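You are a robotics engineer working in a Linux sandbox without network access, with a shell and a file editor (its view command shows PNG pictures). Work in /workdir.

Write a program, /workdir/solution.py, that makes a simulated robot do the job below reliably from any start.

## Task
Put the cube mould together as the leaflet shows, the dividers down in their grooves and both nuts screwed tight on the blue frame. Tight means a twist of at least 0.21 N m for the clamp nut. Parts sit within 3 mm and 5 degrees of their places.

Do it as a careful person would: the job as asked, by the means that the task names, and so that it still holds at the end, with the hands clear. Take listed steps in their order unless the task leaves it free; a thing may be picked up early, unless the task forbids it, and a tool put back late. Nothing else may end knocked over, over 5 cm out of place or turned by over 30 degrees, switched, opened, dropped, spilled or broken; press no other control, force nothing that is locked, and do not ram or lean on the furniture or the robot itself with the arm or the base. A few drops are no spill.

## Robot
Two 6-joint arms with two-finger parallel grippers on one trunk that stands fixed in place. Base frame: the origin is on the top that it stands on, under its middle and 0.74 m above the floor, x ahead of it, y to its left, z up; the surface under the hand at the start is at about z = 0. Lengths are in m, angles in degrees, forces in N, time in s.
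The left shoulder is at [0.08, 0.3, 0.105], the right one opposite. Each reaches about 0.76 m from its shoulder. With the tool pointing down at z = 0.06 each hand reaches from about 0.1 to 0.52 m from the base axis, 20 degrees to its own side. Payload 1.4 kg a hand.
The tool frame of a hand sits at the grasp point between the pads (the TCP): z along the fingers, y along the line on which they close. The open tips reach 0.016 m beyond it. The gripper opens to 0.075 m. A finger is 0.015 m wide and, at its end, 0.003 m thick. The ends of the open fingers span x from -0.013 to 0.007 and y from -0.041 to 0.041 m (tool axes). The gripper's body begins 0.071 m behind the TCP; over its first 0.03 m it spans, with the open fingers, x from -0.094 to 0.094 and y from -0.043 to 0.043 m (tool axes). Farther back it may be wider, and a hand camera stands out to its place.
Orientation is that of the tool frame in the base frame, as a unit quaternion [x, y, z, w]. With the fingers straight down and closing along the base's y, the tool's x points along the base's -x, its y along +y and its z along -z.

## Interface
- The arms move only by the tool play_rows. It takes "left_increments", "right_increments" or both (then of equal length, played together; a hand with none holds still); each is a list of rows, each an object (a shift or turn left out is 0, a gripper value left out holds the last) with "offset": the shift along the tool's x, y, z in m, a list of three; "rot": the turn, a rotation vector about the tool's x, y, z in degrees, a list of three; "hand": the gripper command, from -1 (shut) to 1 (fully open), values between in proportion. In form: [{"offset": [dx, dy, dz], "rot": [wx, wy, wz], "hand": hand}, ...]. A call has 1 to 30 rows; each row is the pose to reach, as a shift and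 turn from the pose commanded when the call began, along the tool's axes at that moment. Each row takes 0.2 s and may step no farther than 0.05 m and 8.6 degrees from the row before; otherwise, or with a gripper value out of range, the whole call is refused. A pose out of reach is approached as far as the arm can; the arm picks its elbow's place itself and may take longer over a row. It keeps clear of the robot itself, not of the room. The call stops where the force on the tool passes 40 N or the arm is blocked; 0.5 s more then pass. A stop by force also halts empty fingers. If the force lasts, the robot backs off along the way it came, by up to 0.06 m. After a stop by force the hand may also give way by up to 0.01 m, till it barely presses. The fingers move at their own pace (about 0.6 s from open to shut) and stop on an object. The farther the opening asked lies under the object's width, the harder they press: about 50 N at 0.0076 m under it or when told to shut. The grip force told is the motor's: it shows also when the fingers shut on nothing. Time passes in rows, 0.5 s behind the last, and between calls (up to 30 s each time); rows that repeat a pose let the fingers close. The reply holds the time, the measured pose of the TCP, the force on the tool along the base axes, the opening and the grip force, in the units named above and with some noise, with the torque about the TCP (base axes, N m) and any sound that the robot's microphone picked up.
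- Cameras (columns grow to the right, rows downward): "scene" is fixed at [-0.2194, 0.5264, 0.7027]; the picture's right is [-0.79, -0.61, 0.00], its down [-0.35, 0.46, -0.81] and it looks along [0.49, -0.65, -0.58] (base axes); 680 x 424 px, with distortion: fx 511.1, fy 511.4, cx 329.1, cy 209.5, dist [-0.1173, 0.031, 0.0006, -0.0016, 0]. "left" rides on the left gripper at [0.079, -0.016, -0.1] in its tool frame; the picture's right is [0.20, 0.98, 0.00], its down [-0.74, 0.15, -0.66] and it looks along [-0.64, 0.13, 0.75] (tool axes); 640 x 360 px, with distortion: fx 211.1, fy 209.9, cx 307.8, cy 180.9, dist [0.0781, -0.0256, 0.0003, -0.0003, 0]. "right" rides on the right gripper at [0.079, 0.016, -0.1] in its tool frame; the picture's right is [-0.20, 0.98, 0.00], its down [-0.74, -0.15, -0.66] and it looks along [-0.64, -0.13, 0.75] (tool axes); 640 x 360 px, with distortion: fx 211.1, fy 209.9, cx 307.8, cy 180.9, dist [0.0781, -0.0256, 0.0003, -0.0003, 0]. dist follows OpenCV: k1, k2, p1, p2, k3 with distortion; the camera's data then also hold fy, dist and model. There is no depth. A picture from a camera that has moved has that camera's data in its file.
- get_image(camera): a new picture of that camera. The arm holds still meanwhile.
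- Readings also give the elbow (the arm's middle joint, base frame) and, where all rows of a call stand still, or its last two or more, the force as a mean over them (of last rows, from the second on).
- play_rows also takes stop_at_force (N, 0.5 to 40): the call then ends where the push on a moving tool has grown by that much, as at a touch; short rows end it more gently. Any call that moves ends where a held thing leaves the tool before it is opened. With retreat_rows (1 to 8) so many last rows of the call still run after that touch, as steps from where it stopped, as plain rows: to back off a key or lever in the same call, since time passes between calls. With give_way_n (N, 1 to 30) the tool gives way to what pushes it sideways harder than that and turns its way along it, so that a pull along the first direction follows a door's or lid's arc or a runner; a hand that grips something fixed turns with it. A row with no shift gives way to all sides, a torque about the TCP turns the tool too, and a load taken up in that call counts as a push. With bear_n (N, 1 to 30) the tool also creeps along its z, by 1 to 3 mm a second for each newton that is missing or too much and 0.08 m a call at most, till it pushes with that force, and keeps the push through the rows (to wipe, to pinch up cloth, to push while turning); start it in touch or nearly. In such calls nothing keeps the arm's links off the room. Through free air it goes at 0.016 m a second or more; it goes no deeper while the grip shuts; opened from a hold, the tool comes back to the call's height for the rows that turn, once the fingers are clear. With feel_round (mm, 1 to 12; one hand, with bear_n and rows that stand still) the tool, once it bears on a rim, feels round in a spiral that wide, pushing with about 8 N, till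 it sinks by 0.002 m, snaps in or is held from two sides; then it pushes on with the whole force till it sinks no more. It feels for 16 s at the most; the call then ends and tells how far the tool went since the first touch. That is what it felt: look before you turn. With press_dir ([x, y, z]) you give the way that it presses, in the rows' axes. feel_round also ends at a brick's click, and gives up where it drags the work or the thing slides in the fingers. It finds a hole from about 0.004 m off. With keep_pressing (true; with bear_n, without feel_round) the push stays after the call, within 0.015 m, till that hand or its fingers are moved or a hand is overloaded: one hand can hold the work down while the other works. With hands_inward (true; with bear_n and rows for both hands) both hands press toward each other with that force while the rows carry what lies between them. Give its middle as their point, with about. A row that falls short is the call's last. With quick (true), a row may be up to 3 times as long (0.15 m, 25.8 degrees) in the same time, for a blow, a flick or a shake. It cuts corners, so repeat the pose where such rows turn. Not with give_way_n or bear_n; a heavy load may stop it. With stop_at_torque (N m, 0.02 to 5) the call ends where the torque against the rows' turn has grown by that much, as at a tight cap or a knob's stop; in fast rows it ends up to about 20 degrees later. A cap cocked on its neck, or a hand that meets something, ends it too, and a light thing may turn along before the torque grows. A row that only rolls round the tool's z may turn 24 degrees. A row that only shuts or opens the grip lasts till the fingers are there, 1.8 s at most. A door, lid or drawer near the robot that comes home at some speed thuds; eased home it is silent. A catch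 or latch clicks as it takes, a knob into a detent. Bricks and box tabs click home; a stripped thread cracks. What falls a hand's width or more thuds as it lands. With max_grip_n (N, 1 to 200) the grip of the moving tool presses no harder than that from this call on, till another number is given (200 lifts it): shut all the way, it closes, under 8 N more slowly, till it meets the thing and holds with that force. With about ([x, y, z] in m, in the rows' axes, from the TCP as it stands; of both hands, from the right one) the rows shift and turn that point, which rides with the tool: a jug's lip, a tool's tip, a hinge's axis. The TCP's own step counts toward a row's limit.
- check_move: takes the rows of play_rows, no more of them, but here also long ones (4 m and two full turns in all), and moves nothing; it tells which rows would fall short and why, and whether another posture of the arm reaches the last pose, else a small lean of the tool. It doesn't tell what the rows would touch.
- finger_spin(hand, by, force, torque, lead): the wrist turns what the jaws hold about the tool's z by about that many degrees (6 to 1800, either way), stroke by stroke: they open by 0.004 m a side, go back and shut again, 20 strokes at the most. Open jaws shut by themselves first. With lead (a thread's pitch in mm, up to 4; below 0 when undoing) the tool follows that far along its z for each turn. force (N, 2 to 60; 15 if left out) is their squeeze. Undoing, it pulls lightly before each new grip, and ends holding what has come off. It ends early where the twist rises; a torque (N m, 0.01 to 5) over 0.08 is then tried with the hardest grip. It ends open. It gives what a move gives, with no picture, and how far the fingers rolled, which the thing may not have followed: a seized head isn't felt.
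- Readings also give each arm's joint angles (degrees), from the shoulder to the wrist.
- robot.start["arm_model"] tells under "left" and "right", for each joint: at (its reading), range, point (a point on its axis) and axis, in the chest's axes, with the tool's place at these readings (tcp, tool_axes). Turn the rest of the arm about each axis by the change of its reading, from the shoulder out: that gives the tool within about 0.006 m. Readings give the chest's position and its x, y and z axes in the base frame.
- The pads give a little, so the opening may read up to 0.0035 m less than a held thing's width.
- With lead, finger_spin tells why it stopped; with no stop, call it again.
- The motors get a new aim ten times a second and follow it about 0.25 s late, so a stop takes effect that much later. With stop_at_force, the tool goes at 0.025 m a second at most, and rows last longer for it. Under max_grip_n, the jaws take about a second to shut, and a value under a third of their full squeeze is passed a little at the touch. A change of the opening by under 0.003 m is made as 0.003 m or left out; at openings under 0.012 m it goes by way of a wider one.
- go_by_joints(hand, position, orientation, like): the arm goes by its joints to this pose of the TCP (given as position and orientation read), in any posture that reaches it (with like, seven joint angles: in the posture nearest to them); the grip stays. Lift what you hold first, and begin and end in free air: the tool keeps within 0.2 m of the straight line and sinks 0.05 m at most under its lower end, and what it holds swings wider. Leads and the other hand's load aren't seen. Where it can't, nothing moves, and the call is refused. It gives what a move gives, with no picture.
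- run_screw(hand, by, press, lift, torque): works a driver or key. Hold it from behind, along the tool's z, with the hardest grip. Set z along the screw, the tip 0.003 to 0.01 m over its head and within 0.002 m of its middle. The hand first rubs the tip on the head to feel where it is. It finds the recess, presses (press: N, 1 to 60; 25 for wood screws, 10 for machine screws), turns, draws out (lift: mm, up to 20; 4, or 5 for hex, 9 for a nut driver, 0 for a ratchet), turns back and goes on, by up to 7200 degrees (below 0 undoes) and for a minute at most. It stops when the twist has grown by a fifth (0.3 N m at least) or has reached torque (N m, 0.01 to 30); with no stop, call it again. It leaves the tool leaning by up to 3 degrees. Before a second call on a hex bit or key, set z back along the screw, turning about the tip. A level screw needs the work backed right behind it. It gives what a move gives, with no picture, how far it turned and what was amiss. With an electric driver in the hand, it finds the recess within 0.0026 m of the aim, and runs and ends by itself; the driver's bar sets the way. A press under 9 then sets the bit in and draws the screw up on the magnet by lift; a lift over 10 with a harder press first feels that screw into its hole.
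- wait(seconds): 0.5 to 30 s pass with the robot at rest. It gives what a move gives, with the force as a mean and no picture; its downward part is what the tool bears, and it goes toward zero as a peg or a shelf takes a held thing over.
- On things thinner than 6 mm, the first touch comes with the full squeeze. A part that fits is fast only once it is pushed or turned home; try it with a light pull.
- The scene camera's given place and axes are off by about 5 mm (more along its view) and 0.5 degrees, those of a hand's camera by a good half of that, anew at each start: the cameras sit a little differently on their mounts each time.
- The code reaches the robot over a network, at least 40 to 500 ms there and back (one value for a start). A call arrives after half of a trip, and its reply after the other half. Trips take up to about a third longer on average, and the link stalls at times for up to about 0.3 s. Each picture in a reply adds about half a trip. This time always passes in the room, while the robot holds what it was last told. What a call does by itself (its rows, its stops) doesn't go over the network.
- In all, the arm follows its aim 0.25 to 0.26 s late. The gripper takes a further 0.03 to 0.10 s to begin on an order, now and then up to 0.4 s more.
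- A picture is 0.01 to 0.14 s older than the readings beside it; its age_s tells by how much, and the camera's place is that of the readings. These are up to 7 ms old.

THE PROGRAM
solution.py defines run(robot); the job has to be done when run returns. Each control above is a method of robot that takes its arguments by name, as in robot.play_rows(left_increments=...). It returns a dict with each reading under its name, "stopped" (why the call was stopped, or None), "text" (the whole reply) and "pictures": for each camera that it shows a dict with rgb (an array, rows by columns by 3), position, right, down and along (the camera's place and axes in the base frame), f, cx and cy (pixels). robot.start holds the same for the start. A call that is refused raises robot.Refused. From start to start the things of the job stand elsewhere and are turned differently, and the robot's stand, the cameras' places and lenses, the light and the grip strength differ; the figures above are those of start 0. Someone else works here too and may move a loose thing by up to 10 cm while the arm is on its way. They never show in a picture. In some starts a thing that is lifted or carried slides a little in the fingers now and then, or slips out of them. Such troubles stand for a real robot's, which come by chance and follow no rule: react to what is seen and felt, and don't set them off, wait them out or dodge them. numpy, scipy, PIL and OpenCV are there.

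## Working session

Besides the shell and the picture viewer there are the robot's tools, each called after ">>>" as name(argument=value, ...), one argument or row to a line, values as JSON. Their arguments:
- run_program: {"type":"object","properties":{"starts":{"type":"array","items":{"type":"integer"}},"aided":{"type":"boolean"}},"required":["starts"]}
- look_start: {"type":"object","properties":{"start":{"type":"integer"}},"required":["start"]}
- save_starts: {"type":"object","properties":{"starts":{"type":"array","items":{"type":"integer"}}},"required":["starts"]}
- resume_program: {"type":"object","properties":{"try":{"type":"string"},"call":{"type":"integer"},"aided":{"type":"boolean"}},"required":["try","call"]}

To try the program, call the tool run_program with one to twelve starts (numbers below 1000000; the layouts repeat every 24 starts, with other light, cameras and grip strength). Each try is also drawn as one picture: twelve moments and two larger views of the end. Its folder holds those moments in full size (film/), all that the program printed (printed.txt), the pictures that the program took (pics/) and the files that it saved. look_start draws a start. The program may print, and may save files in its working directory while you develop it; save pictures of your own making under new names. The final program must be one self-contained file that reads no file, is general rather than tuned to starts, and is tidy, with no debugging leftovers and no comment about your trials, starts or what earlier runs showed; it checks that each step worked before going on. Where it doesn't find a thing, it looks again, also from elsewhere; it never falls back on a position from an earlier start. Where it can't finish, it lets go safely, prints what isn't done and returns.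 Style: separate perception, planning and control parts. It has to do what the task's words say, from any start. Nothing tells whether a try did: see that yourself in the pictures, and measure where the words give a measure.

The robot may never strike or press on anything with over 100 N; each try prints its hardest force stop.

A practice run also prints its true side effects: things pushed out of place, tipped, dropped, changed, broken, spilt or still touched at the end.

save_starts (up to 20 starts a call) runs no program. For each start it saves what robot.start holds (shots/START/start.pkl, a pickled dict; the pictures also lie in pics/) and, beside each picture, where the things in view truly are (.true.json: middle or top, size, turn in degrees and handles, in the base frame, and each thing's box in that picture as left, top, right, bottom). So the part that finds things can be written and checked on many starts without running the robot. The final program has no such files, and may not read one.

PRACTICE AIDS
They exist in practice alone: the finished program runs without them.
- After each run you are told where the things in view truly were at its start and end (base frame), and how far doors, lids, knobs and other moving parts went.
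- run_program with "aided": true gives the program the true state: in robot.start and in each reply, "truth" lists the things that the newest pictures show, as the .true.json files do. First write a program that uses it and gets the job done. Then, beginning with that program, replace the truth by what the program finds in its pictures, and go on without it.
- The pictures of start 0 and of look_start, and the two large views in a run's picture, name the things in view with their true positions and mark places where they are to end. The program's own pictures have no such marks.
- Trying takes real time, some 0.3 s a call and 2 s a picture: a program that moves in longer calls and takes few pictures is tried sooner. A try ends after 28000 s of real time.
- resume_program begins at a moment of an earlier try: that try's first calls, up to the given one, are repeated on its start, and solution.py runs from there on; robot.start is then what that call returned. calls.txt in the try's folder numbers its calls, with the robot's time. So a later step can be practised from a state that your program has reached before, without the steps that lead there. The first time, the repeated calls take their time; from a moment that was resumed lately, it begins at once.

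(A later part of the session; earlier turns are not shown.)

```bash
cd /workdir; ls; wc -l src/*.py; cat /tmp/g.sh; cat /tmp/l.sh; cat dev/mk.sh; ls runs 2>/dev/null | tail -5
```

```text
dev
pics
runs
shots
solution.py
src
start0
tools_show.py
   212 src/a_geometry.py
   294 src/b_models.py
   363 src/c_perception.py
   250 src/d_search.py
   145 src/d_tfallen.py
   480 src/e_planning.py
   196 src/f_arm.py
   692 src/g_job.py
  2632 total
#!/bin/bash
d=$(ls -d /workdir/runs/${RUN:-*}_start$1 | tail -1)
awk -F'[][]' -v a=$2 -v b=$3 '$2>=a && $2<=b' $d/log.txt | grep -E "${4:-find_fallen|PRINT|hold |take_up|close_on|hand_over|sign 1|press_down}" | grep -v "take_up gap" | sed -E 's/ +/ /g;s/\[ /[/g;s/stopped in row/row/;s/the commanded pose.*//;s/Trouble: //;s/find_fallen/ff/;s/PRINT//;s/\.0([],])/\1/g' | cut -c1-${W:-130}
#!/bin/bash
d=$(ls -d /workdir/runs/${RUN:-*}_start$1 | tail -1)
awk -F'[][]' -v a=$2 -v b=$3 '$2>=a && $2<=b' $d/log.txt | sed -E 's/check_base/cb/;s/divider/d/g;s/wall/w/g;s/ (d|w|nut|base|frame):0\/0//g;s/ +/ /g;s/\[ /[/g' | cut -c1-${W:-170}
#!/bin/bash
cd /workdir; for f in src/*.py; do cat $f; echo; echo; done | python3 -c "import sys,re;print(re.sub(r\"\\n{4,}\",\"\\n\\n\\n\",sys.stdin.read()).rstrip())" > /tmp/final.py; cat /tmp/final.py dev/harness.py "$@" > solution.py; python3 -c "import ast;ast.parse(open('solution.py').read())"
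026_start126
026_start127
026_start128
026_start129
026_start130
```

```bash
cd /workdir; cat src/g_job.py
```

```text
# ======================================================================================
# Control: keeping track of the things
# ======================================================================================

class Scout:
    """Moves the cameras so as to find the things, to keep their poses known and to calibrate the arms."""

    def __init__(self, robot):
        self.robot, self.world, self.random = robot, World(), np.random.default_rng(1)
        world = self.world
        self.arms = {side: Arm(robot, world, side) for side in SIDES}
        self.leaflet, self.base, _, self.holder, *_ = map(world.add, (LEAFLET, BASE, FRAME, HOLDER, WALL, WALL, NUT, NUT))
        self.homes = [(DIVIDER, self.holder, flat_pose(x, 0, 0, SLOT_FLOOR)) for x in SLOTS]
        for shape, parent, local in self.homes:
            world.put(world.add(shape), parent, local, spread((0.5, 1.5, 0.2), (0.3, 1.5, 1)))
        self.examined = set()

    @property
    def missing(self):
        """The lost things that should still stand on the table."""
        return [thing for thing in self.world.listed if thing.lost and not thing.fallen]

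    @property
    def unexamined(self):
        """The things that stand on the table and have not been seen from near."""
        return [thing for thing in self.world.things
                if thing.parent is None and not thing.fallen and thing not in self.examined | {self.base}]

    def lose(self, thing):
        """Notes that a thing may have fallen, somewhere near its last pose."""
        thing.parent, thing.local, thing.lost, thing.fallen = None, self.world.pose(thing), True, True

    def keep_above(self, floor):
        """Takes the hands above a level, and keeps them there on their ways."""
        for arm in self.arms.values():
            arm.rise(max(floor + 0.02 + TIP - arm.tool[2, 3], 0))
        self.world.floor = max(self.world.floor, floor)

    def park(self, side):
        arm = self.arms[side]
        if travel_length(arm.joints, self.world.parking[side][0]) > 0.03:
            arm.travel(self.world.parking[side], None if arm.load else FULL_GAP)

    def visit(self, side, postures, opening=None):
        """Takes one arm to one of the postures, with the other one out of the way."""
        self.park(other_side(side))
        self.arms[side].travel(postures, opening)
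        return self.arms[side]

    def bring(self, side, tool, opening=None):
        """Takes one hand to a true pose, with the other arm out of the way."""
        self.park(other_side(side))
        self.arms[side].go_to(tool, opening)
        return self.arms[side]

    def view_of(self, points, sides, distances):
        """A picture of some points from the first arm that can take one, or None."""
        for side, farther in itertools.product(sides, (0.0, 0.12)):
            self.park(other_side(side))
            postures = viewpoints(self.world, side, points, np.add(distances, farther), self.random)
            try:
                return self.visit(side, postures).look()
            except NoRoute:
                continue
        return None

    def outline(self, thing):
        return apply(self.world.pose(thing), some(thing.shape.edges[:, :3], 30))

    def survey(self):
        """Finds all things and calibrates both arms."""
        world = self.world
        world.floor = STUD_TOP
        view = world.view("scene", self.robot.start["pictures"]["scene"])
        spot(world, view, self.leaflet)
        map_room(world, find_table(world, view))
        for side, arm in self.arms.items():
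            arm.rise(0.03)
            arm.follow([folded(side, arm.joints[0])])
        self.search([self.leaflet, self.base])
        if self.base.lost:
            raise Failure("the mould base is not to be seen")
        world.floor = WALL_TOP
        for side in SIDES:
            self.calibrate(side)
        self.search(self.missing)
        self.examine()

    def calibrate(self, side):
        """Looks at the base from unlike postures, which shows how the arm's joints and camera really sit."""
        world, visited = self.world, []
        self.park(other_side(side))
        for count in range(4):
            postures = []
            for distances in ((0.16, 0.3), (0.25, 0.38), (0.35, 0.55))[count == 0:]:
                postures = postures or list(itertools.islice(
                    viewpoints(world, side, self.outline(self.base), distances, self.random), 12))
            if visited:
                postures.sort(key=lambda joints: -min(np.abs(joints - seen) @ (1, 1, 1, 1, 2, 1) for seen in visited))
            view = self.visit(side, postures).look()
            visited.append(view.joints)
            self.check_base(view, widest=35 if count < 2 else 12)
            world.observe_fingers(view)
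            if count >= 2:
                self.take_stock(view)

    def check_base(self, view, others=(), widest=12):
        """Fits the base with what is on it, and other things, to a picture. Finds the base anew if it has been moved."""
        world, before, was = self.world, self.world.snapshot(), self.world.pose(self.base)
        matches = world.observe(view, [*others, *world.family(self.base)], widest)
        if refuted(matches[len(others):]):
            world.restore(before)
            if not spot(world, view, self.base, was):
                self.search([self.base])
            if others:
                raise Trouble("the mould base is not where it was")
        return matches[:len(others)]

    def take_stock(self, view):
        """Looks for the missing things in a picture, and takes a good look at those that it shows well."""
        world = self.world
        for thing in self.missing:
            spot(world, view, thing)
        for thing in self.unexamined if view.camera in SIDES else []:
            if well_seen(world, view, thing):
                before = world.snapshot()
                if spot(world, view, thing, world.pose(thing)):
                    self.examined.add(thing)
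                else:
                    world.restore(before)

    def examine(self):
        """Takes a near look at each thing that has only been seen from afar."""
        world = self.world
        for _ in range(16):
            if not self.unexamined:
                break
            thing = min(self.unexamined, key=lambda thing: world.pose(thing)[1, 3])
            side = nearest_side(world.pose(thing)[:3, 3])
            view = self.view_of(self.outline(thing), (side, other_side(side)), (0.17, 0.3))
            self.examined.add(thing)
            if view:
                before = world.snapshot()
                if spot(world, view, thing, world.pose(thing)):
                    self.take_stock(view)
                elif thing is self.leaflet:
                    world.restore(before)
                else:
                    self.examined.remove(thing)
                    self.search([thing])
        world.floor = 0.0

    def search(self, wanted):
        """Looks for lost things from the scene camera and then patch by patch from the hands, near ones first."""
        world, floor = self.world, self.world.floor
        if not wanted:
            return
        self.examined -= set(wanted)
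        self.keep_above(WALL_TOP)
        for side in SIDES:
            self.park(side)
        views = [world.view("scene", self.robot.get_image(camera="scene")["pictures"]["scene"])]
        self.take_stock(views[0])
        for swing, side in itertools.product((0, -35, 35), SIDES):
            if self.leaflet in wanted and self.leaflet.lost:
                with contextlib.suppress(NoRoute):
                    views.append(self.visit(side, [folded(side, swing * DEG, 20 * DEG)]).look())
                    self.take_stock(views[-1])
        for _ in range(2):
            patches = PATCHES[world.table.distance(balls(PATCHES.mean(1))) < -0.02]
            while True:
                sought = [thing for thing in wanted if thing.lost and thing is not self.leaflet]
                for view in views if sought else []:
                    patches = patches[~Overview(world, view).shows(patches)]
                if not sought or not len(patches):
                    break
                last = sought[0].local[:2, 3] if sought[0].local[:2, 3].any() else (0.3, 0.0)
                index = np.linalg.norm(patches.mean(1) - last, axis=1).argmin()
                points, patches = np.c_[patches[index], np.zeros(patches.shape[1])], np.delete(patches, index, axis=0)
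                views = [view for view in [self.view_of(points, [nearest_side(points.mean(0))], (0.24, 0.36))] if view]
                for view in views:
                    self.take_stock(view)
        world.floor = floor

    def retrieve(self, thing):
        """Looks for a thing that may lie in any way: round its last place, and then farther and farther off."""
        world, shape, tried = self.world, thing.shape, []
        self.keep_above(STUD_TOP)
        last = shape.ground_point(thing.local)
        places = np.c_[PATCHES.mean(1), np.zeros(len(PATCHES))]
        places = sorted(places[world.table.distance(places) < -0.05], key=lambda place: np.linalg.norm(place - last))
        for place in [last] + places:
            if any(np.linalg.norm(place - other) < 0.15 for other in tried):
                continue
            tried.append(place)
            sights = self.look_round(thing, place + np.c_[circle(shape.solids.radius + 0.05), np.zeros(16)], 3)
            frame = find_fallen(world, sights)
            if frame is not None:
                frame = find_fallen(world, sights + self.look_round(thing, apply(frame, some(shape.balls[:, :3], 40)), 2))
            if frame is not None:
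                return self.note_lie(thing, frame)
        raise Failure(f"a {shape.name} is not to be seen")

    def look_round(self, thing, points, count):
        """What some pictures of these points, from unlike places, tell of a fallen thing."""
        world, side, sights = self.world, nearest_side(points.mean(0)), []

        def novelty(joints):
            eye = arm_frames(side, joints)[-1] @ MOUNT[side]
            return min((separation(eye, sight.eye)[0] for sight in sights), default=0)
        self.park(other_side(side))
        postures = (joints for nearest in (0.16, 0.28)
                    for joints in viewpoints(world, side, points, np.add((nearest, nearest + 0.12), thing.shape.solids.radius), self.random))
        postures = list(itertools.islice(postures, 24))
        with contextlib.suppress(NoRoute):
            for _ in range(count):
                arm = self.visit(side, sorted(postures, key=novelty, reverse=True), None if world.load(side) else FULL_GAP)
                sights.append(Sight(world, arm.look(), thing, points.mean(0)))
        return sights

    def note_lie(self, thing, frame):
        """Notes the pose of a thing that fell. It may have come to sit in a slot or its place, or to stand firmly."""
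        world, shape = self.world, thing.shape
        frame = max((frame @ variant for variant in HANDLING[shape].turns), key=lambda frame: frame[2, 2])
        if shape is NUT:
            frame = frame @ flat_pose(0, 0, np.arctan2(frame[2, 1], frame[2, 0]))
        thing.fallen = False
        for kind, parent, local in self.homes:
            miss, axis = inverse(world.pose(parent) @ local) @ frame, X if shape is DIVIDER else Z
            if (kind is shape and abs(axis @ miss[:3, :3] @ axis) > 0.96 and (shape is DIVIDER or miss[2, 2] > 0)
                    and np.linalg.norm(apply(miss, shape.solids.centre) - shape.solids.centre) < 0.008):
                return world.put(thing, parent, local, spread(2, (5, 5, 2)))
        if shape is not DIVIDER and frame[2, 2] > np.cos(8 * DEG) and frame[2, 3] < 5 * MM:
            self.examined.discard(thing)
            return world.put(thing, None, flat_pose(*frame[:2, 3], yaw_of(frame)), resting(3, 3))
        thing.fallen = True
        return world.put(thing, None, frame, spread(1.5, 2))


# ======================================================================================
# Control: the job
# ======================================================================================

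GRIPPED = spread((1.3, 0.12, 0.8), (0.2, 1, 0.2))
IN_HAND = spread((3, 0.03, 3), (0.05, 5, 0.05))
SETTLED = spread((0.4, 0.4, 0.25), (0.3, 0.2, 0.3))
UNSETTLED = spread((0.5, 0.5, 3), (1.5, 1.5, 0.4))
STROKE_STEP = 4 * DEG
TIGHT = 0.21


class Place:
    """Where on the base a part belongs, and how far above that its feet first meet their guides."""

    def __init__(self, shape, local, guided, feet, sway):
        self.shape, self.local, self.guided, self.feet, self.sway = shape, local, guided, np.array(feet), sway
        self.approach = guided + (0.018 if shape is DIVIDER else 0.014)
        self.thing = None


def mould_places():
    """The places in the order of the leaflet's steps."""
    def ends(x, y=0):
        return (x, y, 0), (-x, -y, 0)
    return [[Place(WALL, flat_pose(0, y, yaw, PLATE), PIN_TOP - PLATE, ends(PIN_X), (2, 1.5, 0.5))
             for y, yaw in ((PIN_Y, 0), (-PIN_Y, np.pi))],
            [Place(DIVIDER, flat_pose(x, 0, 0, PLATE), WALL_HEIGHT, ends(0, DIVIDER_WIDTH / 2), (2, 1.2, 0.7)) for x in GROOVES],
            [Place(FRAME, flat_pose(0, 0, 0, WALL_TOP), STUD_TOP - WALL_TOP, ends(STUD_X), (1.5, 1.5, 0.5))],
            [Place(NUT, flat_pose(x, 0, 0, THREAD_START), STUD_TOP - THREAD_START, ends(0), (1.5, 1.5, 3))
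             for x in (-STUD_X, STUD_X)]]


class Job(Scout):
    """Puts the mould together."""

    def __init__(self, robot):
        super().__init__(robot)
        self.steps, self.twists, self.unconfirmed = mould_places(), {}, {}
        self.homes += [(place.shape, self.base, place.local) for places in self.steps for place in places]

    def work(self):
        self.survey()
        for places in self.steps:
            for _ in places:
                self.persist(lambda: self.mount_one(places), 20)
        self.clamp([place.thing for place in self.steps[-1]])

    def persist(self, action, tries):
        """Repeats an action until it reports success, and clears up after each trouble."""
        reason = "it did not get done"
        for _ in range(tries):
            try:
                self.recover()
                if action():
                    return
            except Trouble as trouble:
                reason = str(trouble)
                print(f"Trouble: {reason}")
                self.back_off()
        raise Failure(reason)

    def back_off(self):
        """Takes the hands up from their work, and notes a thing that is no longer in a hand."""
        for arm in self.arms.values():
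            if arm.load_gone:
                self.lose(arm.load)
            with contextlib.suppress(Trouble):
                if not arm.load and arm.gap < NUT_PINCH.release:
                    arm.grip(arm.gap + 0.012)
                if arm.tool[2, 3] < 0.13:
                    arm.rise(0.05)
< truncated lines 312-401 >
...p - grasp.pinch.width) > (4 if thing.fallen else 2.5) * MM:
            arm.grip(grasp.pinch.opening)
            return False
        miss = inverse(tool) @ arm.tool
        sliding = np.r_[miss[:3, 3], turn_of(miss)] * (1, 0, 1, 0, 1, 0)
        self.world.put(thing, arm.side, inverse(grasp.tool @ nudge(sliding)), GRIPPED).pinch = grasp.pinch
        return True

    def hand_over(self, handover):
        """Passes a thing from one hand to the other in the air."""
        world, thing, taking = self.world, handover.thing, handover.taking
        giver, taker = self.arms[handover.giving.side], self.arms[taking.side]

        def tool():
            return world.pose(thing) @ taking.tool
        if not giver.load:
            self.take_up(thing, handover.giving, np.eye(4))
        self.bring(giver.side, giver.tool_for(handover.frame))
        giver.settle([giver.tool_for(handover.frame)], 2 * MM, 2)
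        taker.go_to(drawn_back(tool(), STAND_OFF), taking.pinch.opening)
        for share in (1, 0.5):
            taker.settle([drawn_back(tool(), share * STAND_OFF)], 2 * MM, 1)
            fit_load(world, taker.look(), thing, IN_HAND)
        taker.settle([tool()], 1.5 * MM, 2)
        taken = self.close_on(taker, thing, taking, tool())
        if taken:
            taker.sag[:3], held = giver.sag[:3], taker.tool
            taker.trace([held])
            giver.relax()
            giver.grip(handover.giving.pinch.release)
        free = giver if taken else taker
        free.trace([drawn_back(free.tool, share * STAND_OFF) for share in (0.5, 0.9)])
        if not taken:
            raise Trouble(f"the {thing.shape.name} was not taken over")

    def check_load(self, arm, sigma):
        """Looks how the thing lies in the hand, and where the base is. Tells whether the thing could be made out."""
        view, was = arm.look(), self.world.pose(self.base)
        if not fit_load(self.world, view, arm.load, sigma):
            return False
        self.check_base(view, widest=22)
        if separation(self.world.pose(self.base), was)[0] > 0.008 or self.base.lost:
            raise Trouble("the mould base is not where it was")
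        return True

    def set_down(self, arm, frame):
        """Sets the thing in the hand down on the table."""
        world, thing = self.world, arm.load
        self.bring(arm.side, arm.tool_for(raised(frame, LIFT)))
        if not thing.fallen:
            self.check_load(arm, IN_HAND)
        arm.settle([arm.tool_for(raised(frame, 0.012))], 1.2 * MM, 3)
        self.press_down(arm, frame)
        self.let_go(arm, None, frame, resting(3, 3))
        if thing.fallen or thing.shape is DIVIDER:
            self.lose(thing)
        elif not spot(world, arm.look(), thing, frame):
            raise Trouble(f"the {thing.shape.name} did not stay where it was set down")

    def press_down(self, arm, frame):
        """Lowers the thing in the hand until it rests at this pose, with a light push."""
        arm.trace([arm.tool_for(raised(frame, -0.0045 - max(arm.sag[2], 0)))], 0.004)

    def let_go(self, arm, parent, local, sigma):
        thing = arm.load
        arm.relax()
        arm.grip(thing.pinch.release)
        self.world.put(thing, parent, local, sigma)
        arm.rise(LIFT)

    def put_in(self, arm, place):
        """Brings the thing in the hand to its place on the base, lets go and checks that it sits there."""
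        world, thing = self.world, arm.load

        def local():
            return self.groove_pose(place) if thing.shape is DIVIDER else place.local

        def goal(height=0.0):
            return raised(world.pose(self.base) @ local(), height)
        lead_in = self.lead_into_grooves if thing.shape is DIVIDER else self.lead_over_pegs
        for attempt in range(4):
            if attempt == 2 or world.doubt(self.base, arm.side) > 1.5 * MM:
                self.check_base(self.view_of(self.outline(self.base), [arm.side], (0.16, 0.3)) or arm.look())
            if attempt != 1:
                self.bring(arm.side, arm.tool_for(goal(place.approach)))
            if self.check_load(arm, IN_HAND) and lead_in(arm, place, goal, attempt) and self.push_home(arm, place, goal):
                break
            arm.settle([arm.tool_for(goal(place.approach))], 2 * MM, 1, 0.005)
        else:
            self.unload(arm)
            raise Trouble(f"the {thing.shape.name} does not go into its place")
        thing.fallen = False
        self.let_go(arm, self.base, local(), UNSETTLED)
        world.loosen(self.base, resting(0.3, 0.2) * SIDEWAYS)
        view = arm.look()
        if not self.sits(thing, view):
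            view = self.view_of(self.outline(thing), (arm.side, other_side(arm.side)), (0.13, 0.22))
            if not view or not self.sits(thing, view):
                self.check_base(view or arm.look(), [thing])
                raise Trouble(f"the {thing.shape.name} does not sit in its place")
        world.put(thing, self.base, thing.local, SETTLED)
        self.check_base(view)
        place.thing = thing

    def sits(self, thing, view):
        """Whether a picture shows a thing level and at the height that it should have."""
        before = self.world.snapshot()
        matches = self.check_base(view, [thing])
        miss = self.world.value(thing)
        self.world.restore(before)
        return not refuted(matches) and -4 * MM < miss[2] < 2.5 * MM and np.linalg.norm(miss[3:5]) < 3 * DEG

    def groove_pose(self, place):
        """The pose of a divider between the grooves as the walls really stand."""
        walls = [self.world.local_pose(wall.thing) for wall in self.steps[0]]
        left, right = (apply(wall, (place.local[0, 3] * np.sign(wall[0, 0]), -GROOVE_DEPTH, WALL_HEIGHT)) for wall in walls)
        return flat_pose(*(left + right)[:2] / 2, np.arctan2(right[0] - left[0], left[1] - right[1]), PLATE)

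    def depths(self, arm, feet, level):
        """How far these points of the thing in the hand are below a level."""
        return level - apply(self.world.pose(arm.load), feet)[:, 2]

    def work_in(self, arm, entry, feet, level, sway, sizes=(0, 1, 1.3, 1.6, 2, 2.4)):
        """Bears lightly toward the entry pose and sways wider and wider, until the feet are below the level."""
        phases = np.arange(1, 17) * np.pi / 4
        for count, size in enumerate(sizes):
            sways = np.c_[np.sin(phases), np.cos(phases) * (-1) ** count, np.sin(1.5 * phases)] * sway * (MM, MM, DEG) * size
            frames = [displaced(entry, np.r_[turn(Z * yaw_of(entry)) @ (x, y, 0), 0, 0, yaw]) for x, y, yaw in sways if size]
            arm.trace([arm.tool_for(frame) for frame in frames + [entry]], 0.004 if size else 0.002)
            if self.depths(arm, feet, level).min() > 0:
                return True
            arm.allow_for_miss(arm.tool_for(entry), 0.6 * SIDEWAYS)
        return False

    def lead_over_pegs(self, arm, place, goal, attempt):
        """Gets the holes of a wall, the frame or a nut over their pins or studs."""
        arm.settle([arm.tool_for(goal(place.guided + 0.005))])
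        self.check_load(arm, IN_HAND / 3)
        arm.settle([arm.tool_for(goal(place.guided + 0.004))], 1.2 * MM, 2)
        return self.work_in(arm, goal(place.guided - 0.008), place.feet, goal(place.guided - 0.0025)[2, 3], place.sway,
                            (0, 1, 1.3, 1.6, 2, 2.4)[attempt > 0:])

    def lead_into_grooves(self, arm, place, goal, attempt):
        """Gets one lower corner of a divider into its groove, and then the other."""
        def tilted(sign, outward, height, tilt):
            return goal() @ nudge(np.r_[0, sign * outward, WALL_HEIGHT + height, -sign * tilt * DEG, 0, 0], sign * place.feet[0])

        def cost(sign):
            tools = [arm.tool_for(tilted(sign, 0, height, 12)) for height in (0.008, -0.008)]
            reach = reach_cost(self.world, arm.side, tools)
            return reach + (crowding_cost(Space(self.world, arm.side, arm.gap, [arm.load]), tools) if reach < np.inf else 0)
        signs = sorted((1, -1), key=cost)
        sign = signs[attempt % 2 if cost(signs[1]) < np.inf else 0]
        arm.settle([arm.tool_for(tilted(sign, -0.0015, 0.005, 12))])
        self.check_load(arm, IN_HAND / 3)
        arm.settle([arm.tool_for(tilted(sign, -0.0015, 0.004, 12))], 1.2 * MM, 2)
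        if not self.work_in(arm, tilted(sign, -0.0015, -0.007, 12), [sign * place.feet[0]], WALL_TOP - 0.002, (2, 0, 0)):
            return False
        arm.trace([arm.tool_for(tilted(sign, 0.0005, -0.008, 11)), arm.tool_for(tilted(sign, 0.001, -0.009, 6))], 0.003)
        if not self.work_in(arm, tilted(sign, 0.001, -0.0125, 4), place.feet, WALL_TOP - 0.002, place.sway):
            return False
        arm.trace([arm.tool_for(goal(WALL_HEIGHT - 0.018))], 0.003)
        return True

    def push_home(self, arm, place, goal):
        """Makes sure that the thing in the hand is in its guides, and lowers it bit by bit all the way."""
        seen = self.check_load(arm, IN_HAND * (0.2, 1, 0.5, 1, 1, 1))
        if not seen or self.depths(arm, place.feet, goal(place.guided)[2, 3]).min() < 1.5 * MM:
            return False
        middle = [place.feet.mean(0)]
        while (height := -self.depths(arm, middle, goal()[2, 3])[0]) > 0.006:
            if not self.work_in(arm, goal(height - 0.01), middle, goal(height - 0.003)[2, 3], place.sway, (0, 0.6, 1, 1.4)):
                return False
        self.press_down(arm, goal())
        return True

    def clamp(self, nuts):
        """Screws the nuts down. Neither is tightened before both are near the frame, or it would tip the frame."""
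        for nut, gap in zip(nuts, (0.6 * MM, 0.1 * MM)):
            self.persist(lambda: self.run_down(nut, gap), 4)
        for nut in nuts * 2:
            self.persist(lambda: self.tighten(nut), 4)

    def seat_of(self, nut):
        return self.world.pose(self.base) @ flat_pose(nut.local[0, 3], 0, 0, FRAME_TOP)

    def reach_for(self, nut):
        """Brings an open hand round a nut on its stud. Returns the arm and the tool poses of its stroke."""
        world = self.world
        side, stroke = plan_strokes(world, nut, self.seat_of(nut), STROKE_STEP)
        if side is None:
            raise Trouble("no way was found to turn a nut")
        arm = self.arms[side]
        if np.linalg.norm(arm.tool[:3, 3] - self.seat_of(nut)[:3, 3]) > 0.032:
            entry = stroke[stroke_entry(world, side, self.seat_of(nut), stroke)]
            self.leave_nuts()
            self.bring(side, raised(self.seat_of(nut) @ entry, 0.03), NUT_PINCH.release)
            if refuted(self.check_base(arm.look(), [nut])):
                raise Trouble("a nut is not on its stud")
            arm.settle([raised(self.seat_of(nut) @ entry, 0.026)], 2 * MM, 1)
            arm.settle([self.seat_of(nut) @ entry], 1.5 * MM, 2)
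        return arm, stroke

    def leave_nuts(self):
        for arm in self.arms.values():
            if arm.tool[2, 3] < FRAME_TOP + 0.035:
                arm.rise(0.03)

    def regrip(self, arm, nut, stroke):
        """Turns the open hand back to the start of its stroke and grips the nut. Returns the stroke's true poses."""
        tools = [self.seat_of(nut) @ tool for tool in stroke]
        here = np.argmin([separation(tool, arm.tool)[1] for tool in tools])
        arm.settle(tools[here:0:-1] + tools[:1], 1.8 * MM, 2, ROW_SHIFT)
        arm.grip(0)
        if abs(arm.gap - NUT_PINCH.width) > 2.5 * MM:
            raise Trouble("a nut was not gripped")
        return tools

    def run_down(self, nut, gap):
        """Turns a nut until it is this far above the frame. Tells whether a look bears that out."""
        world = self.world
        arm, stroke = self.reach_for(nut)
        for count in itertools.count():
            steps = min(int((nut.local[2, 3] - FRAME_TOP - gap) / THREAD_PITCH * 2 * np.pi / STROKE_STEP), len(stroke) - 1)
            if steps < 5:
                break
            arm.trace(self.regrip(arm, nut, stroke)[:steps + 1], ROW_SHIFT)
            nut.local = raised(nut.local, -steps * STROKE_STEP * THREAD_PITCH / (2 * np.pi))
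            arm.grip(NUT_PINCH.release)
            if count % 3 == 0:
                self.check_base(arm.look(), [nut])
        before = world.snapshot()
        world.loosen(nut, spread((0, 0, 3), 0))
        self.check_base(arm.look(), [nut])
        height = world.local_pose(nut)[2, 3]
        world.restore(before)
        if height > nut.local[2, 3] + 2 * MM:
            nut.local = raised(nut.local, height - nut.local[2, 3] - MM)
            return False
        return True

    def tighten(self, nut):
        """Turns a nut on until the fingers slip on it. Tells whether the twist was well beyond tight."""
        arm, stroke = self.reach_for(nut)
        resisted = nut in self.twists
        for _ in range(int(3 * np.pi / STROKE_STEP / len(stroke)) + 1):
            tools, twists = self.regrip(arm, nut, stroke), []
            index = 0
            while index < len(tools) - 1 and len(twists) < 16:
                ahead = tools[index + 1:index + (2 if resisted else 9)]
                arm.trace(ahead, ROW_SHIFT)
                index += len(ahead)
                resisted = resisted or arm.moment[2] > 0.16
                twists += [arm.moment[2]] * bool(resisted)
            arm.play(line(arm.aim, displaced(arm.measured, arm.sag), 0.006))
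            arm.grip(NUT_PINCH.release)
            if len(twists) > 1 and sorted(twists)[-2] > TIGHT + 0.09:
                self.twists[nut] = sorted(twists)[-2]
                return True
        return False

    def finish(self):
        """Puts down what is in a hand, takes the hands clear and says what is not done."""
        for arm in self.arms.values():
            with contextlib.suppress(Trouble):
                if arm.load:
                    self.unload(arm)
        with contextlib.suppress(Trouble):
            self.leave_nuts()
        for side in SIDES:
            with contextlib.suppress(Trouble):
                self.park(side)
        undone = [f"a {place.shape.name} is not in its place" for places in self.steps for place in places if not place.thing]
        undone += ["a nut is not tight" for place in self.steps[-1] if place.thing and place.thing not in self.twists]
        print("Not done: " + "; ".join(undone) if undone else "The mould is assembled.")

    def unload(self, arm):
        """Sets the thing in the hand down on a free spot, upright unless it has fallen."""
        planner = Planner(self.world, arm.load)
        lies = [(0, 0)] + [(90, 0), (-90, 0), (0, 90), (180, 0)] * arm.load.fallen
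        transfer = next(filter(None, map(planner.set_aside, lies)), None)
        if transfer:
            self.set_down(self.hold(transfer), transfer.goal.local)


def run(robot):
    job = Job(robot)
    try:
        job.work()
    except (Failure, Trouble, robot.Refused) as reason:
        print(f"Giving up: {reason}")
    job.finish()
```

```bash
cd /workdir; cat src/f_arm.py; cat dev/harness.py; cat dev/inj.py
```

```text
# ======================================================================================
# Control: one arm
# ======================================================================================

ROW_SHIFT, ROW_TURN, MOST_ROWS = 0.04, 8 * DEG, 30
SIDEWAYS = np.array([1, 1, 0, 0, 0, 1])
MOST_SAG = spread(15, 5)


class Trouble(Exception):
    """A step did not go as planned."""


class NoRoute(Trouble):
    """An arm has no free way to where it should go."""


class OutOfReach(Trouble):
    """An arm cannot take a posture that was planned."""


class Failure(Exception):
    """The job cannot be finished."""


class Arm:
    """Moves one arm. It keeps the pose last commanded (the aim), which has to lead the soft arm by its sag."""

    def __init__(self, robot, world, side):
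        self.robot, self.world, self.side = robot, world, side
        self.skew, self.sag = np.zeros(6), np.zeros(6)
        self.note(robot.start)
        self.aim = self.measured

    def note(self, reply):
        self.measured = pose(Rotation.from_quat(reply[f"{self.side}_orientation"]).as_matrix(),
                             reply[f"{self.side}_position"])
        self.force = np.array(reply[f"{self.side}_ft_force"])
        self.moment = np.array(reply[f"{self.side}_moment"])
        self.world.gaps[self.side] = reply[f"{self.side}_finger_gap"]
        self.world.note_joints(self.side, arm_joints(self.side, self.measured) + self.skew)

    @property
    def gap(self):
        return self.world.gaps[self.side]

    @property
    def joints(self):
        return self.world.joints[self.side]

    @property
    def tool(self):
        """Where the tool really is."""
        return self.world.pose(self.side)

    @property
    def load(self):
        return self.world.load(self.side)

    @property
    def load_gone(self):
        return self.load is not None and self.gap < self.load.pinch.width - 4 * MM

    def tool_for(self, frame):
        """The tool pose that has the thing in the hand at this pose."""
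        return frame @ inverse(self.world.local_pose(self.load))

    def look(self):
        view = self.world.view(self.side, self.robot.get_image(camera=self.side)["pictures"][self.side])
        self.skew = view.joints - arm_joints(self.side, self.measured)
        return view

    def play(self, aims, opening=None, **options):
        """Goes through the aims, one to a row, with rows in between where a step is too long."""
        aims = [aim for start, end in itertools.pairwise([self.aim] + aims) for aim in line(start, end, ROW_SHIFT)]
        grip = {} if opening is None else {"hand": float(np.clip(2 * opening / FULL_GAP - 1, -1, 1))}
        for first in range(0, len(aims), MOST_ROWS):
            batch = aims[first:first + MOST_ROWS]
            steps = [inverse(self.aim) @ aim for aim in batch]
            rows = [{"offset": step[:3, 3].tolist(), "rot": (turn_of(step) / DEG).tolist(), **grip} for step in steps]
            reply = self.robot.play_rows(**{f"{self.side}_increments": rows}, **options)
            self.note(reply)
            self.aim = batch[-1]
            if reply["stopped"]:
                self.aim = self.measured
                raise Trouble(f"the {self.side} arm was stopped: {reply['stopped']}")
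            if "out of reach" in reply["text"]:
                self.aim = self.measured
                self.refuse(self.joints, arm_joints(self.side, aims[-1]))
                raise OutOfReach(f"the {self.side} arm fell short of its way")
            if self.load_gone:
                raise Trouble(f"the {self.load.shape.name} is no longer in the hand")

    def grip(self, opening, **options):
        self.play([self.aim] * 4, opening, **options)

    def aim_at(self, joints):
        """The aim for a posture; it leads by as much of the sag as stays within reach."""
        tool = arm_frames(self.side, np.clip(joints - self.skew, JOINT_LOW, JOINT_HIGH))[-1]
        aims = (displaced(tool, share * self.sag) for share in (1, 0.75, 0.5, 0.25))
        return next((aim for aim in aims if joint_room(arm_joints(self.side, aim)) > 0), tool)

    def aim_for(self, tool):
        """The aim that brings the tool really to this pose."""
        joints = self.world.joints_for(self.side, tool)
        if joint_room(joints) < 0.5 * DEG:
            raise OutOfReach(f"the {self.side} arm cannot reach there")
        return self.aim_at(joints)

    def follow(self, route, opening=None):
        """Goes through postures, straight in joint space, easing into each."""
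        aims, start = [self.aim], self.joints
        for end in route:
            count = int(travel_length(start, end) / 0.004) + 2
            fine = [self.aim_at(joints) for joints in np.linspace(start, end, count)]
            for index, (here, ahead) in enumerate(itertools.pairwise(fine)):
                shift, angle = separation(aims[-1], ahead)
                easing = min(1.0, (0.25 if end is route[-1] else 0.45) + 0.05 * (count - index))
                if shift > ROW_SHIFT * easing or angle > ROW_TURN * easing:
                    aims.append(here)
            aims.append(fine[-1])
            start = end
        self.play(aims[1:] + aims[-1:], opening)

    def travel(self, postures, opening=None):
        """Goes to the first of some postures to which there is a free route."""
        self.get_clear()
        space = Space(self.world, self.side, max(self.gap, opening or 0))
        postures = (joints for joints in postures if joint_room(joints) > 0 and space.clearance(joints) > -3 * MM)
        for joints in itertools.islice(postures, 4):
            route = space.route(self.joints, joints)
            if route:
                return self.follow(route, opening)
        raise NoRoute(f"the {self.side} arm has no free route")

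    def go_to(self, tool, opening=None):
        """Travels to a true tool pose. If there is no route, later plans keep away from that posture."""
        joints = self.world.joints_for(self.side, tool)
        try:
            self.travel([joints], opening)
        except NoRoute:
            self.refuse(joints)
            raise

    def refuse(self, *postures):
        self.world.refused[self.side] += [joints for joints in postures if joints is not None]

    def rise(self, height):
        """Goes straight up, as far as it can."""
        tools = [raised(self.tool, share * height) for share in np.arange(1, 0, -0.125)]
        with contextlib.suppress(OutOfReach):
            self.trace([tool for tool in tools if joint_room(self.world.joints_for(self.side, tool)) > DEG][:1])

    def get_clear(self):
        """Goes straight up until neither the hand nor its load is close to anything, if that helps."""
        space = Space(self.world, self.side, self.gap)
        for height in np.arange(0, 0.09, 0.01):
            joints = self.world.joints_for(self.side, raised(self.tool, height))
            if joint_room(joints) > DEG and space.clearance(joints) > 5 * MM:
                if height:
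                    self.rise(height + 0.004)
                return

    def trace(self, tools, step=0.01, opening=None, **options):
        """Takes the tool straight through these true poses."""
        aims = [self.aim] + [self.aim_for(tool) for tool in tools]
        aims = [aim for start, end in itertools.pairwise(aims) for aim in line(start, end, step)]
        self.play(aims + (aims[-1:] or [self.aim]), opening, **options)

    def allow_for_miss(self, tool, gain=0.8):
        """Takes the tool's miss of this pose into the sag."""
        self.sag = np.clip(self.sag + gain * offset(tool, self.tool), -MOST_SAG, MOST_SAG)

    def settle(self, tools, tolerance=1.2 * MM, tries=3, step=0.01):
        """Goes through poses in free air and corrects the aim until the tool is really at the last."""
        self.trace(tools, step)
        for _ in range(tries):
            shift, angle = separation(self.tool, tools[-1])
            if shift + 0.03 * angle < tolerance:
                break
            self.allow_for_miss(tools[-1])
            self.trace(tools[-1:])

    def relax(self):
        """Stops pushing or carrying: the aim goes to where the arm is."""
        self.sag = np.zeros(6)
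        self.play(line(self.aim, self.measured, 0.006))


def line(start, end, step):
    """Poses along the straight way between two poses, without the first."""
    shift, angle = separation(start, end)
    count = int(max(shift / step, angle / min(ROW_TURN, step * 5))) + 1
    return [blend(start, end, (index + 1) / count) for index in range(count)]



# ---- development only ----
import pickle, time, traceback, zlib
np.set_printoptions(precision=2,suppress=True,linewidth=200)
class Tape:
    def __init__(s,robot):
        s.robot=robot;s.Refused=robot.Refused;s.start=robot.start;s.log=[('start',{},robot.start)];s.truth=robot.start.get('truth');s.n=0
    def __getattr__(s,name):
        def call(**kw):
            s.n+=1
            try: rep=getattr(s.robot,name)(**kw)
            except s.Refused as e:
                s.log.append((name,kw,('refused',str(e))));raise
            s.log.append((name,kw,rep))
            if rep.get('truth'): s.truth=rep['truth']
            snd=[l for l in rep.get('text','').split('\n') if 'sound' in l or 'heard' in l]
            if snd: say('SOUND',snd)
            ln=[l for l in rep.get('text','').split('\n') if 'leant' in l or 'ramm' in l]
            if ln and not getattr(LOG,'x',0) and sum('LEANT' in l for l in LOG)<3: print('LEANT',ln[0])
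            return rep
        return call
    def dump(s): pickle.dump(s.log,open('tape.pkl','wb'))
def e6(A,B):
    d=inverse(B)@A;return np.r_[d[:3,3]/MM,turn_of(d)/DEG].round(1)
LOG=[];TAPE=[None];_print=print
def say(*a): LOG.append(f'[{TAPE[0].n}] '+' '.join(str(x) for x in a))
def print(*a):
    say('PRINT',*a)
    if not str(a[0]).startswith(('Trouble','INJECT')): _print(f'[{TAPE[0].n}]',str(a[0])[:700 if 'File' in str(a[0]) else 90])
def wrapm(cls,name,before=None,after=None):
    f=getattr(cls,name)
    def g(s,*a,**k):
        if before: say(name,before(s,*a,**k))
        r=f(s,*a,**k)
        if after: say(' ',name,after(s,r,*a,**k))
        return r
    setattr(cls,name,g)
def P3(F): return f'({F[0,3]:.3f},{F[1,3]:.3f},{F[2,3]:.3f},{yaw_of(F)/DEG:.0f})'
def ms(M): return ' '.join(f'{m.thing.shape.name}:{m.agreeing.sum()}/{len(m.edges)}' for m in M)
_spot=spot
def spot(w,v,t,guess=None):
    r=_spot(w,v,t,guess)
    if r or guess is not None: say('  spot',v.camera,t.shape.name,r and P3(w.pose(t)),r and ms([w.last.get(t)] if w.last.get(t) else []),'' if guess is None or not r else e6(w.pose(t),guess))
    return r
World.last={}
_obs=World.observe
def obs(s,v,things,widest=12):
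    M=_obs(s,v,things,widest);s.lastM=M;return M
World.observe=obs
wrapm(Scout,'check_base',None,lambda s,r,v,others=(),widest=12:ms(s.world.lastM)+' '+' '.join(str(np.r_[s.world.value(t)[:3]/MM,s.world.value(t)[3:]/DEG].round(1)) for t in others))
_fl=fit_load
def fit_load(w,v,t,sigma):
    r=_fl(w,v,t,sigma);say('  load',r,ms(w.lastM),np.r_[w.value(t)[:3]/MM,w.value(t)[3:]/DEG][[0,2,4]].round(1));return r
wrapm(Scout,'search',lambda s,w:[t.shape.name for t in w],lambda s,r,w:[t.shape.name for t in s.missing])
wrapm(Scout,'calibrate',None,lambda s,r,side:(side,(s.world.value((side,'zero'))/DEG).round(1)))
wrapm(Job,'hold',lambda s,t:f'{t.thing.shape.name} {t.grasp.side} cost {t.cost:.1f} -> {"base" if t.goal.parent else "table"} {P3(t.goal.local)} up {t.goal.local[2,:3].round(0)}')
wrapm(Job,'take_up',lambda s,t,g,v:f'{t.shape.name} {g.side} lean {tilt_of(s.world.pose(t)@v@g.tool)/DEG:.0f} at {g.tool[:3,3]/MM} width {g.pinch.width/MM:.0f} fallen {t.fallen}',lambda s,r,t,g,v:(lambda a:f'gap {a.gap} sag {a.sag[:3]/MM} F {a.force} M {a.moment}')(s.arms[g.side]))
wrapm(Job,'close_on',None,lambda s,r,a,t,g,tool:f'{r} gap {a.gap} miss {e6(a.tool,tool)}')
wrapm(Job,'hand_over',lambda s,h:f'{h.giving.side} cost {h.cost:.1f} {P3(h.frame)}',lambda s,r,h:'done')
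_ff=find_fallen
def find_fallen(w,S):
    r=_ff(w,S);c=None if r is None else apply(r,S[0].shape.solids.centre)
    say('find_fallen',len(S),'none' if r is None else f'{S[0].shape.name} {(c/MM).round(0)} up {r[2,:3]} '+str([(np.array(u["centre"])*1000).round(0).tolist()+[u.get("tilt")] for u in TAPE[0].truth or [] if np.linalg.norm(u["centre"]-c)<0.03 and S[0].shape.name in u["name"]]));return r
_ms=mean_sign
def mean_sign(S,F):
    r=_ms(S,F);say('  sign',len(S),round(r,2));return r
wrapm(Job,'work_in',None,lambda s,r,a,entry,feet,level,*x:f'{r} depth {s.depths(a,feet,level)/MM} miss {e6(s.world.pose(a.load),entry)} F {a.force}')
wrapm(Job,'press_down',None,lambda s,r,a,f:f'miss {e6(s.world.pose(a.load),f)} F {a.force}')
wrapm(Job,'put_in',None,lambda s,r,a,p:f'{p.shape.name} {e6(s.world.local_pose(p.thing),p.local)}')
wrapm(Job,'reach_for',None,lambda s,r,n:f'{r[0].side} span {4*len(r[1])-4} lean {tilt_of(r[1][0])/DEG:.0f}')
wrapm(Job,'run_down',None,lambda s,r,n,g:r)
wrapm(Job,'tighten',None,lambda s,r,n:(r,s.twists.get(n)))
_run=run
def run(robot):
    TAPE[0]=robot=Tape(robot);t0=time.process_time()
    try: _run(robot)
    except Exception: print(traceback.format_exc()[-700:])
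    finally:
        say('cpu',round(time.process_time()-t0));open('log.txt','w').write('\n'.join(LOG)+'\n');robot.dump()
INJ=dict(rng=None,left={},armed=None)
_play=Arm.play
def play(s,aims,opening=None,**o):
    if INJ['armed']=='way' and s.load and len(aims)>5 and opening is None and separation(aims[0],aims[-1])[0]>0.07 or INJ['armed']=='lift' and s.load and opening is None:
        k=int(len(aims)*INJ['rng'].uniform(0.1,0.75))+1 if INJ['armed']=='way' else len(aims)
        INJ['armed']=None;t=s.load;_play(s,aims[:k]);print('INJECT',t.shape.name,P3(s.world.pose(t)))
        _play(s,[aims[k-1]]*2,t.pinch.width+0.012);_play(s,[s.aim]*4,0)
        return
    return _play(s,aims,opening,**o)
Arm.play=play
_tu=Job.take_up
def tu(s,t,g,v):
    if not t.fallen and INJ['left'].get(t.shape.name,0)>0 and INJ['rng'].random()<(0.6 if t.shape is not FRAME else 1):
        INJ['left'][t.shape.name]-=1;INJ['armed']=INJ['rng'].choice(['lift','way'],p=[.3,.7])
    try: return _tu(s,t,g,v)
    except Trouble:
        INJ['armed']=None;raise
Job.take_up=tu
Job.clamp=lambda s,n:0
def _run(robot,f=_run):
    INJ['rng']=np.random.default_rng(int(robot.start['pictures']['scene']['rgb'].sum())%100000)
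    INJ['left']=dict(wall=1,divider=1,frame=int(INJ['rng'].random()<.6),nut=1)
    f(robot)
```

```bash
cd /workdir; sed -n 308,404p src/g_job.py
```

```text
                if not arm.load and arm.gap < NUT_PINCH.release:
                    arm.grip(arm.gap + 0.012)
                if arm.tool[2, 3] < 0.13:
                    arm.rise(0.05)

    def recover(self):
        """Finds what has been lost since the survey."""
        self.search([thing for thing in self.missing if thing is not self.leaflet])
        for thing in self.world.listed:
            if thing.lost and thing.shape in HANDLING:
                self.retrieve(thing)
            elif thing.lost and thing is not self.leaflet:
                raise Failure(f"the {thing.shape.name} is not to be seen")
        self.examine()
        if any(thing is not self.leaflet for thing in self.missing):
            raise Trouble("a thing was found and then missed again")

    def mount_one(self, places):
        """Does one transfer toward filling these places. Tells whether it filled one."""
        world, shape, mounted = self.world, places[0].shape, [place.thing for place in places]
        things = [thing for thing in world.things if thing.shape is shape and thing not in mounted]
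        things = [thing for thing in things if thing.parent in SIDES] or [thing for thing in things if thing.fallen][:1] or things
        transfer, place = plan_next(world, things, self.base, [place for place in places if not place.thing])
        handover = not transfer and shape is WALL and plan_handover(world, things[0])
        if handover:
            self.hand_over(handover)
        elif not transfer:
            if things[0].fallen and things[0].parent is None:
                self.lose(things[0])
            raise Trouble(f"no way was found to bring a {shape.name} to its place")
        elif place:
            self.put_in(self.hold(transfer), place)
        else:
            self.set_down(self.hold(transfer), transfer.goal.local)
        return place is not None

    def hold(self, transfer):
        """Has an arm hold the thing of a transfer, with the thing's frame chosen as the goal has it."""
        thing = transfer.thing
        if thing.parent not in SIDES:
            self.take_up(thing, transfer.grasp, transfer.start_turn)
        thing.local = thing.local @ inverse(transfer.goal_turn)
        return self.arms[thing.parent]

    def take_up(self, thing, grasp, variant):
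        """Makes sure where a thing is, grips it and lifts it."""
        world, root = self.world, thing.root

        def tool():
            return world.pose(thing) @ variant @ grasp.tool
        planned = tool()
        arm = self.bring(grasp.side, hovering(planned, LIFT), grasp.pinch.opening)
        self.confirm(thing, arm.look())
        shift, angle = separation(tool(), planned)
        if root.lost or thing.lost or shift > 0.008 or angle > 5 * DEG:
            raise Trouble(f"the {root.shape.name} is not where it was")
        arm.settle([hovering(tool(), LIFT - 0.006)], 2 * MM, 1)
        arm.trace([hovering(tool(), 0.004)])
        arm.settle([raised(tool(), -1.5 * MM * thing.fallen)], 1.5 * MM, 2)
        if arm.tool[2, 3] > tool()[2, 3] + 0.008 or not self.close_on(arm, thing, grasp, tool()):
            arm.relax()
            self.lose(thing)
            raise Trouble(f"the {thing.shape.name} was not gripped")
        arm.sag = np.zeros(6)
        lifted = raised(arm.tool, LIFT)
        arm.trace([lifted])
        arm.allow_for_miss(lifted)
        arm.trace([lifted])

    def confirm(self, thing, view):
        """Corrects the pose of a thing by the picture of the hand that hovers over it, or notes it as lost.

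        A thing that was missed in this way before, and then found at the same place, is taken to be there.
        """
        world, root, before, was = self.world, thing.root, self.world.snapshot(), self.world.pose(thing.root)
        if root is self.base:
            world.loosen(thing, spread(1, 2))
            if refuted(self.check_base(view, [thing])):
                self.lose(thing)
            return
        if not thing.fallen:
            spot(world, view, root, was)
        elif mean_sign([Sight(world, view, thing, thing.shape.ground_point(was))], was) < -0.2:
            self.lose(thing)
        if root.lost:
            place = root.shape.ground_point(was)
            if np.linalg.norm(place - self.unconfirmed.get(root, np.inf)) < 0.008:
                world.restore(before)
            self.unconfirmed[root] = place

    def close_on(self, arm, thing, grasp, tool):
        """Shuts a hand that is meant to be at this tool pose. Tells whether it now holds the thing."""
        arm.grip(0)
        if abs(arm.gap - grasp.pinch.width) > (4 if thing.fallen else 2.5) * MM:
            arm.grip(grasp.pinch.opening)
            return False
        miss = inverse(tool) @ arm.tool
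```

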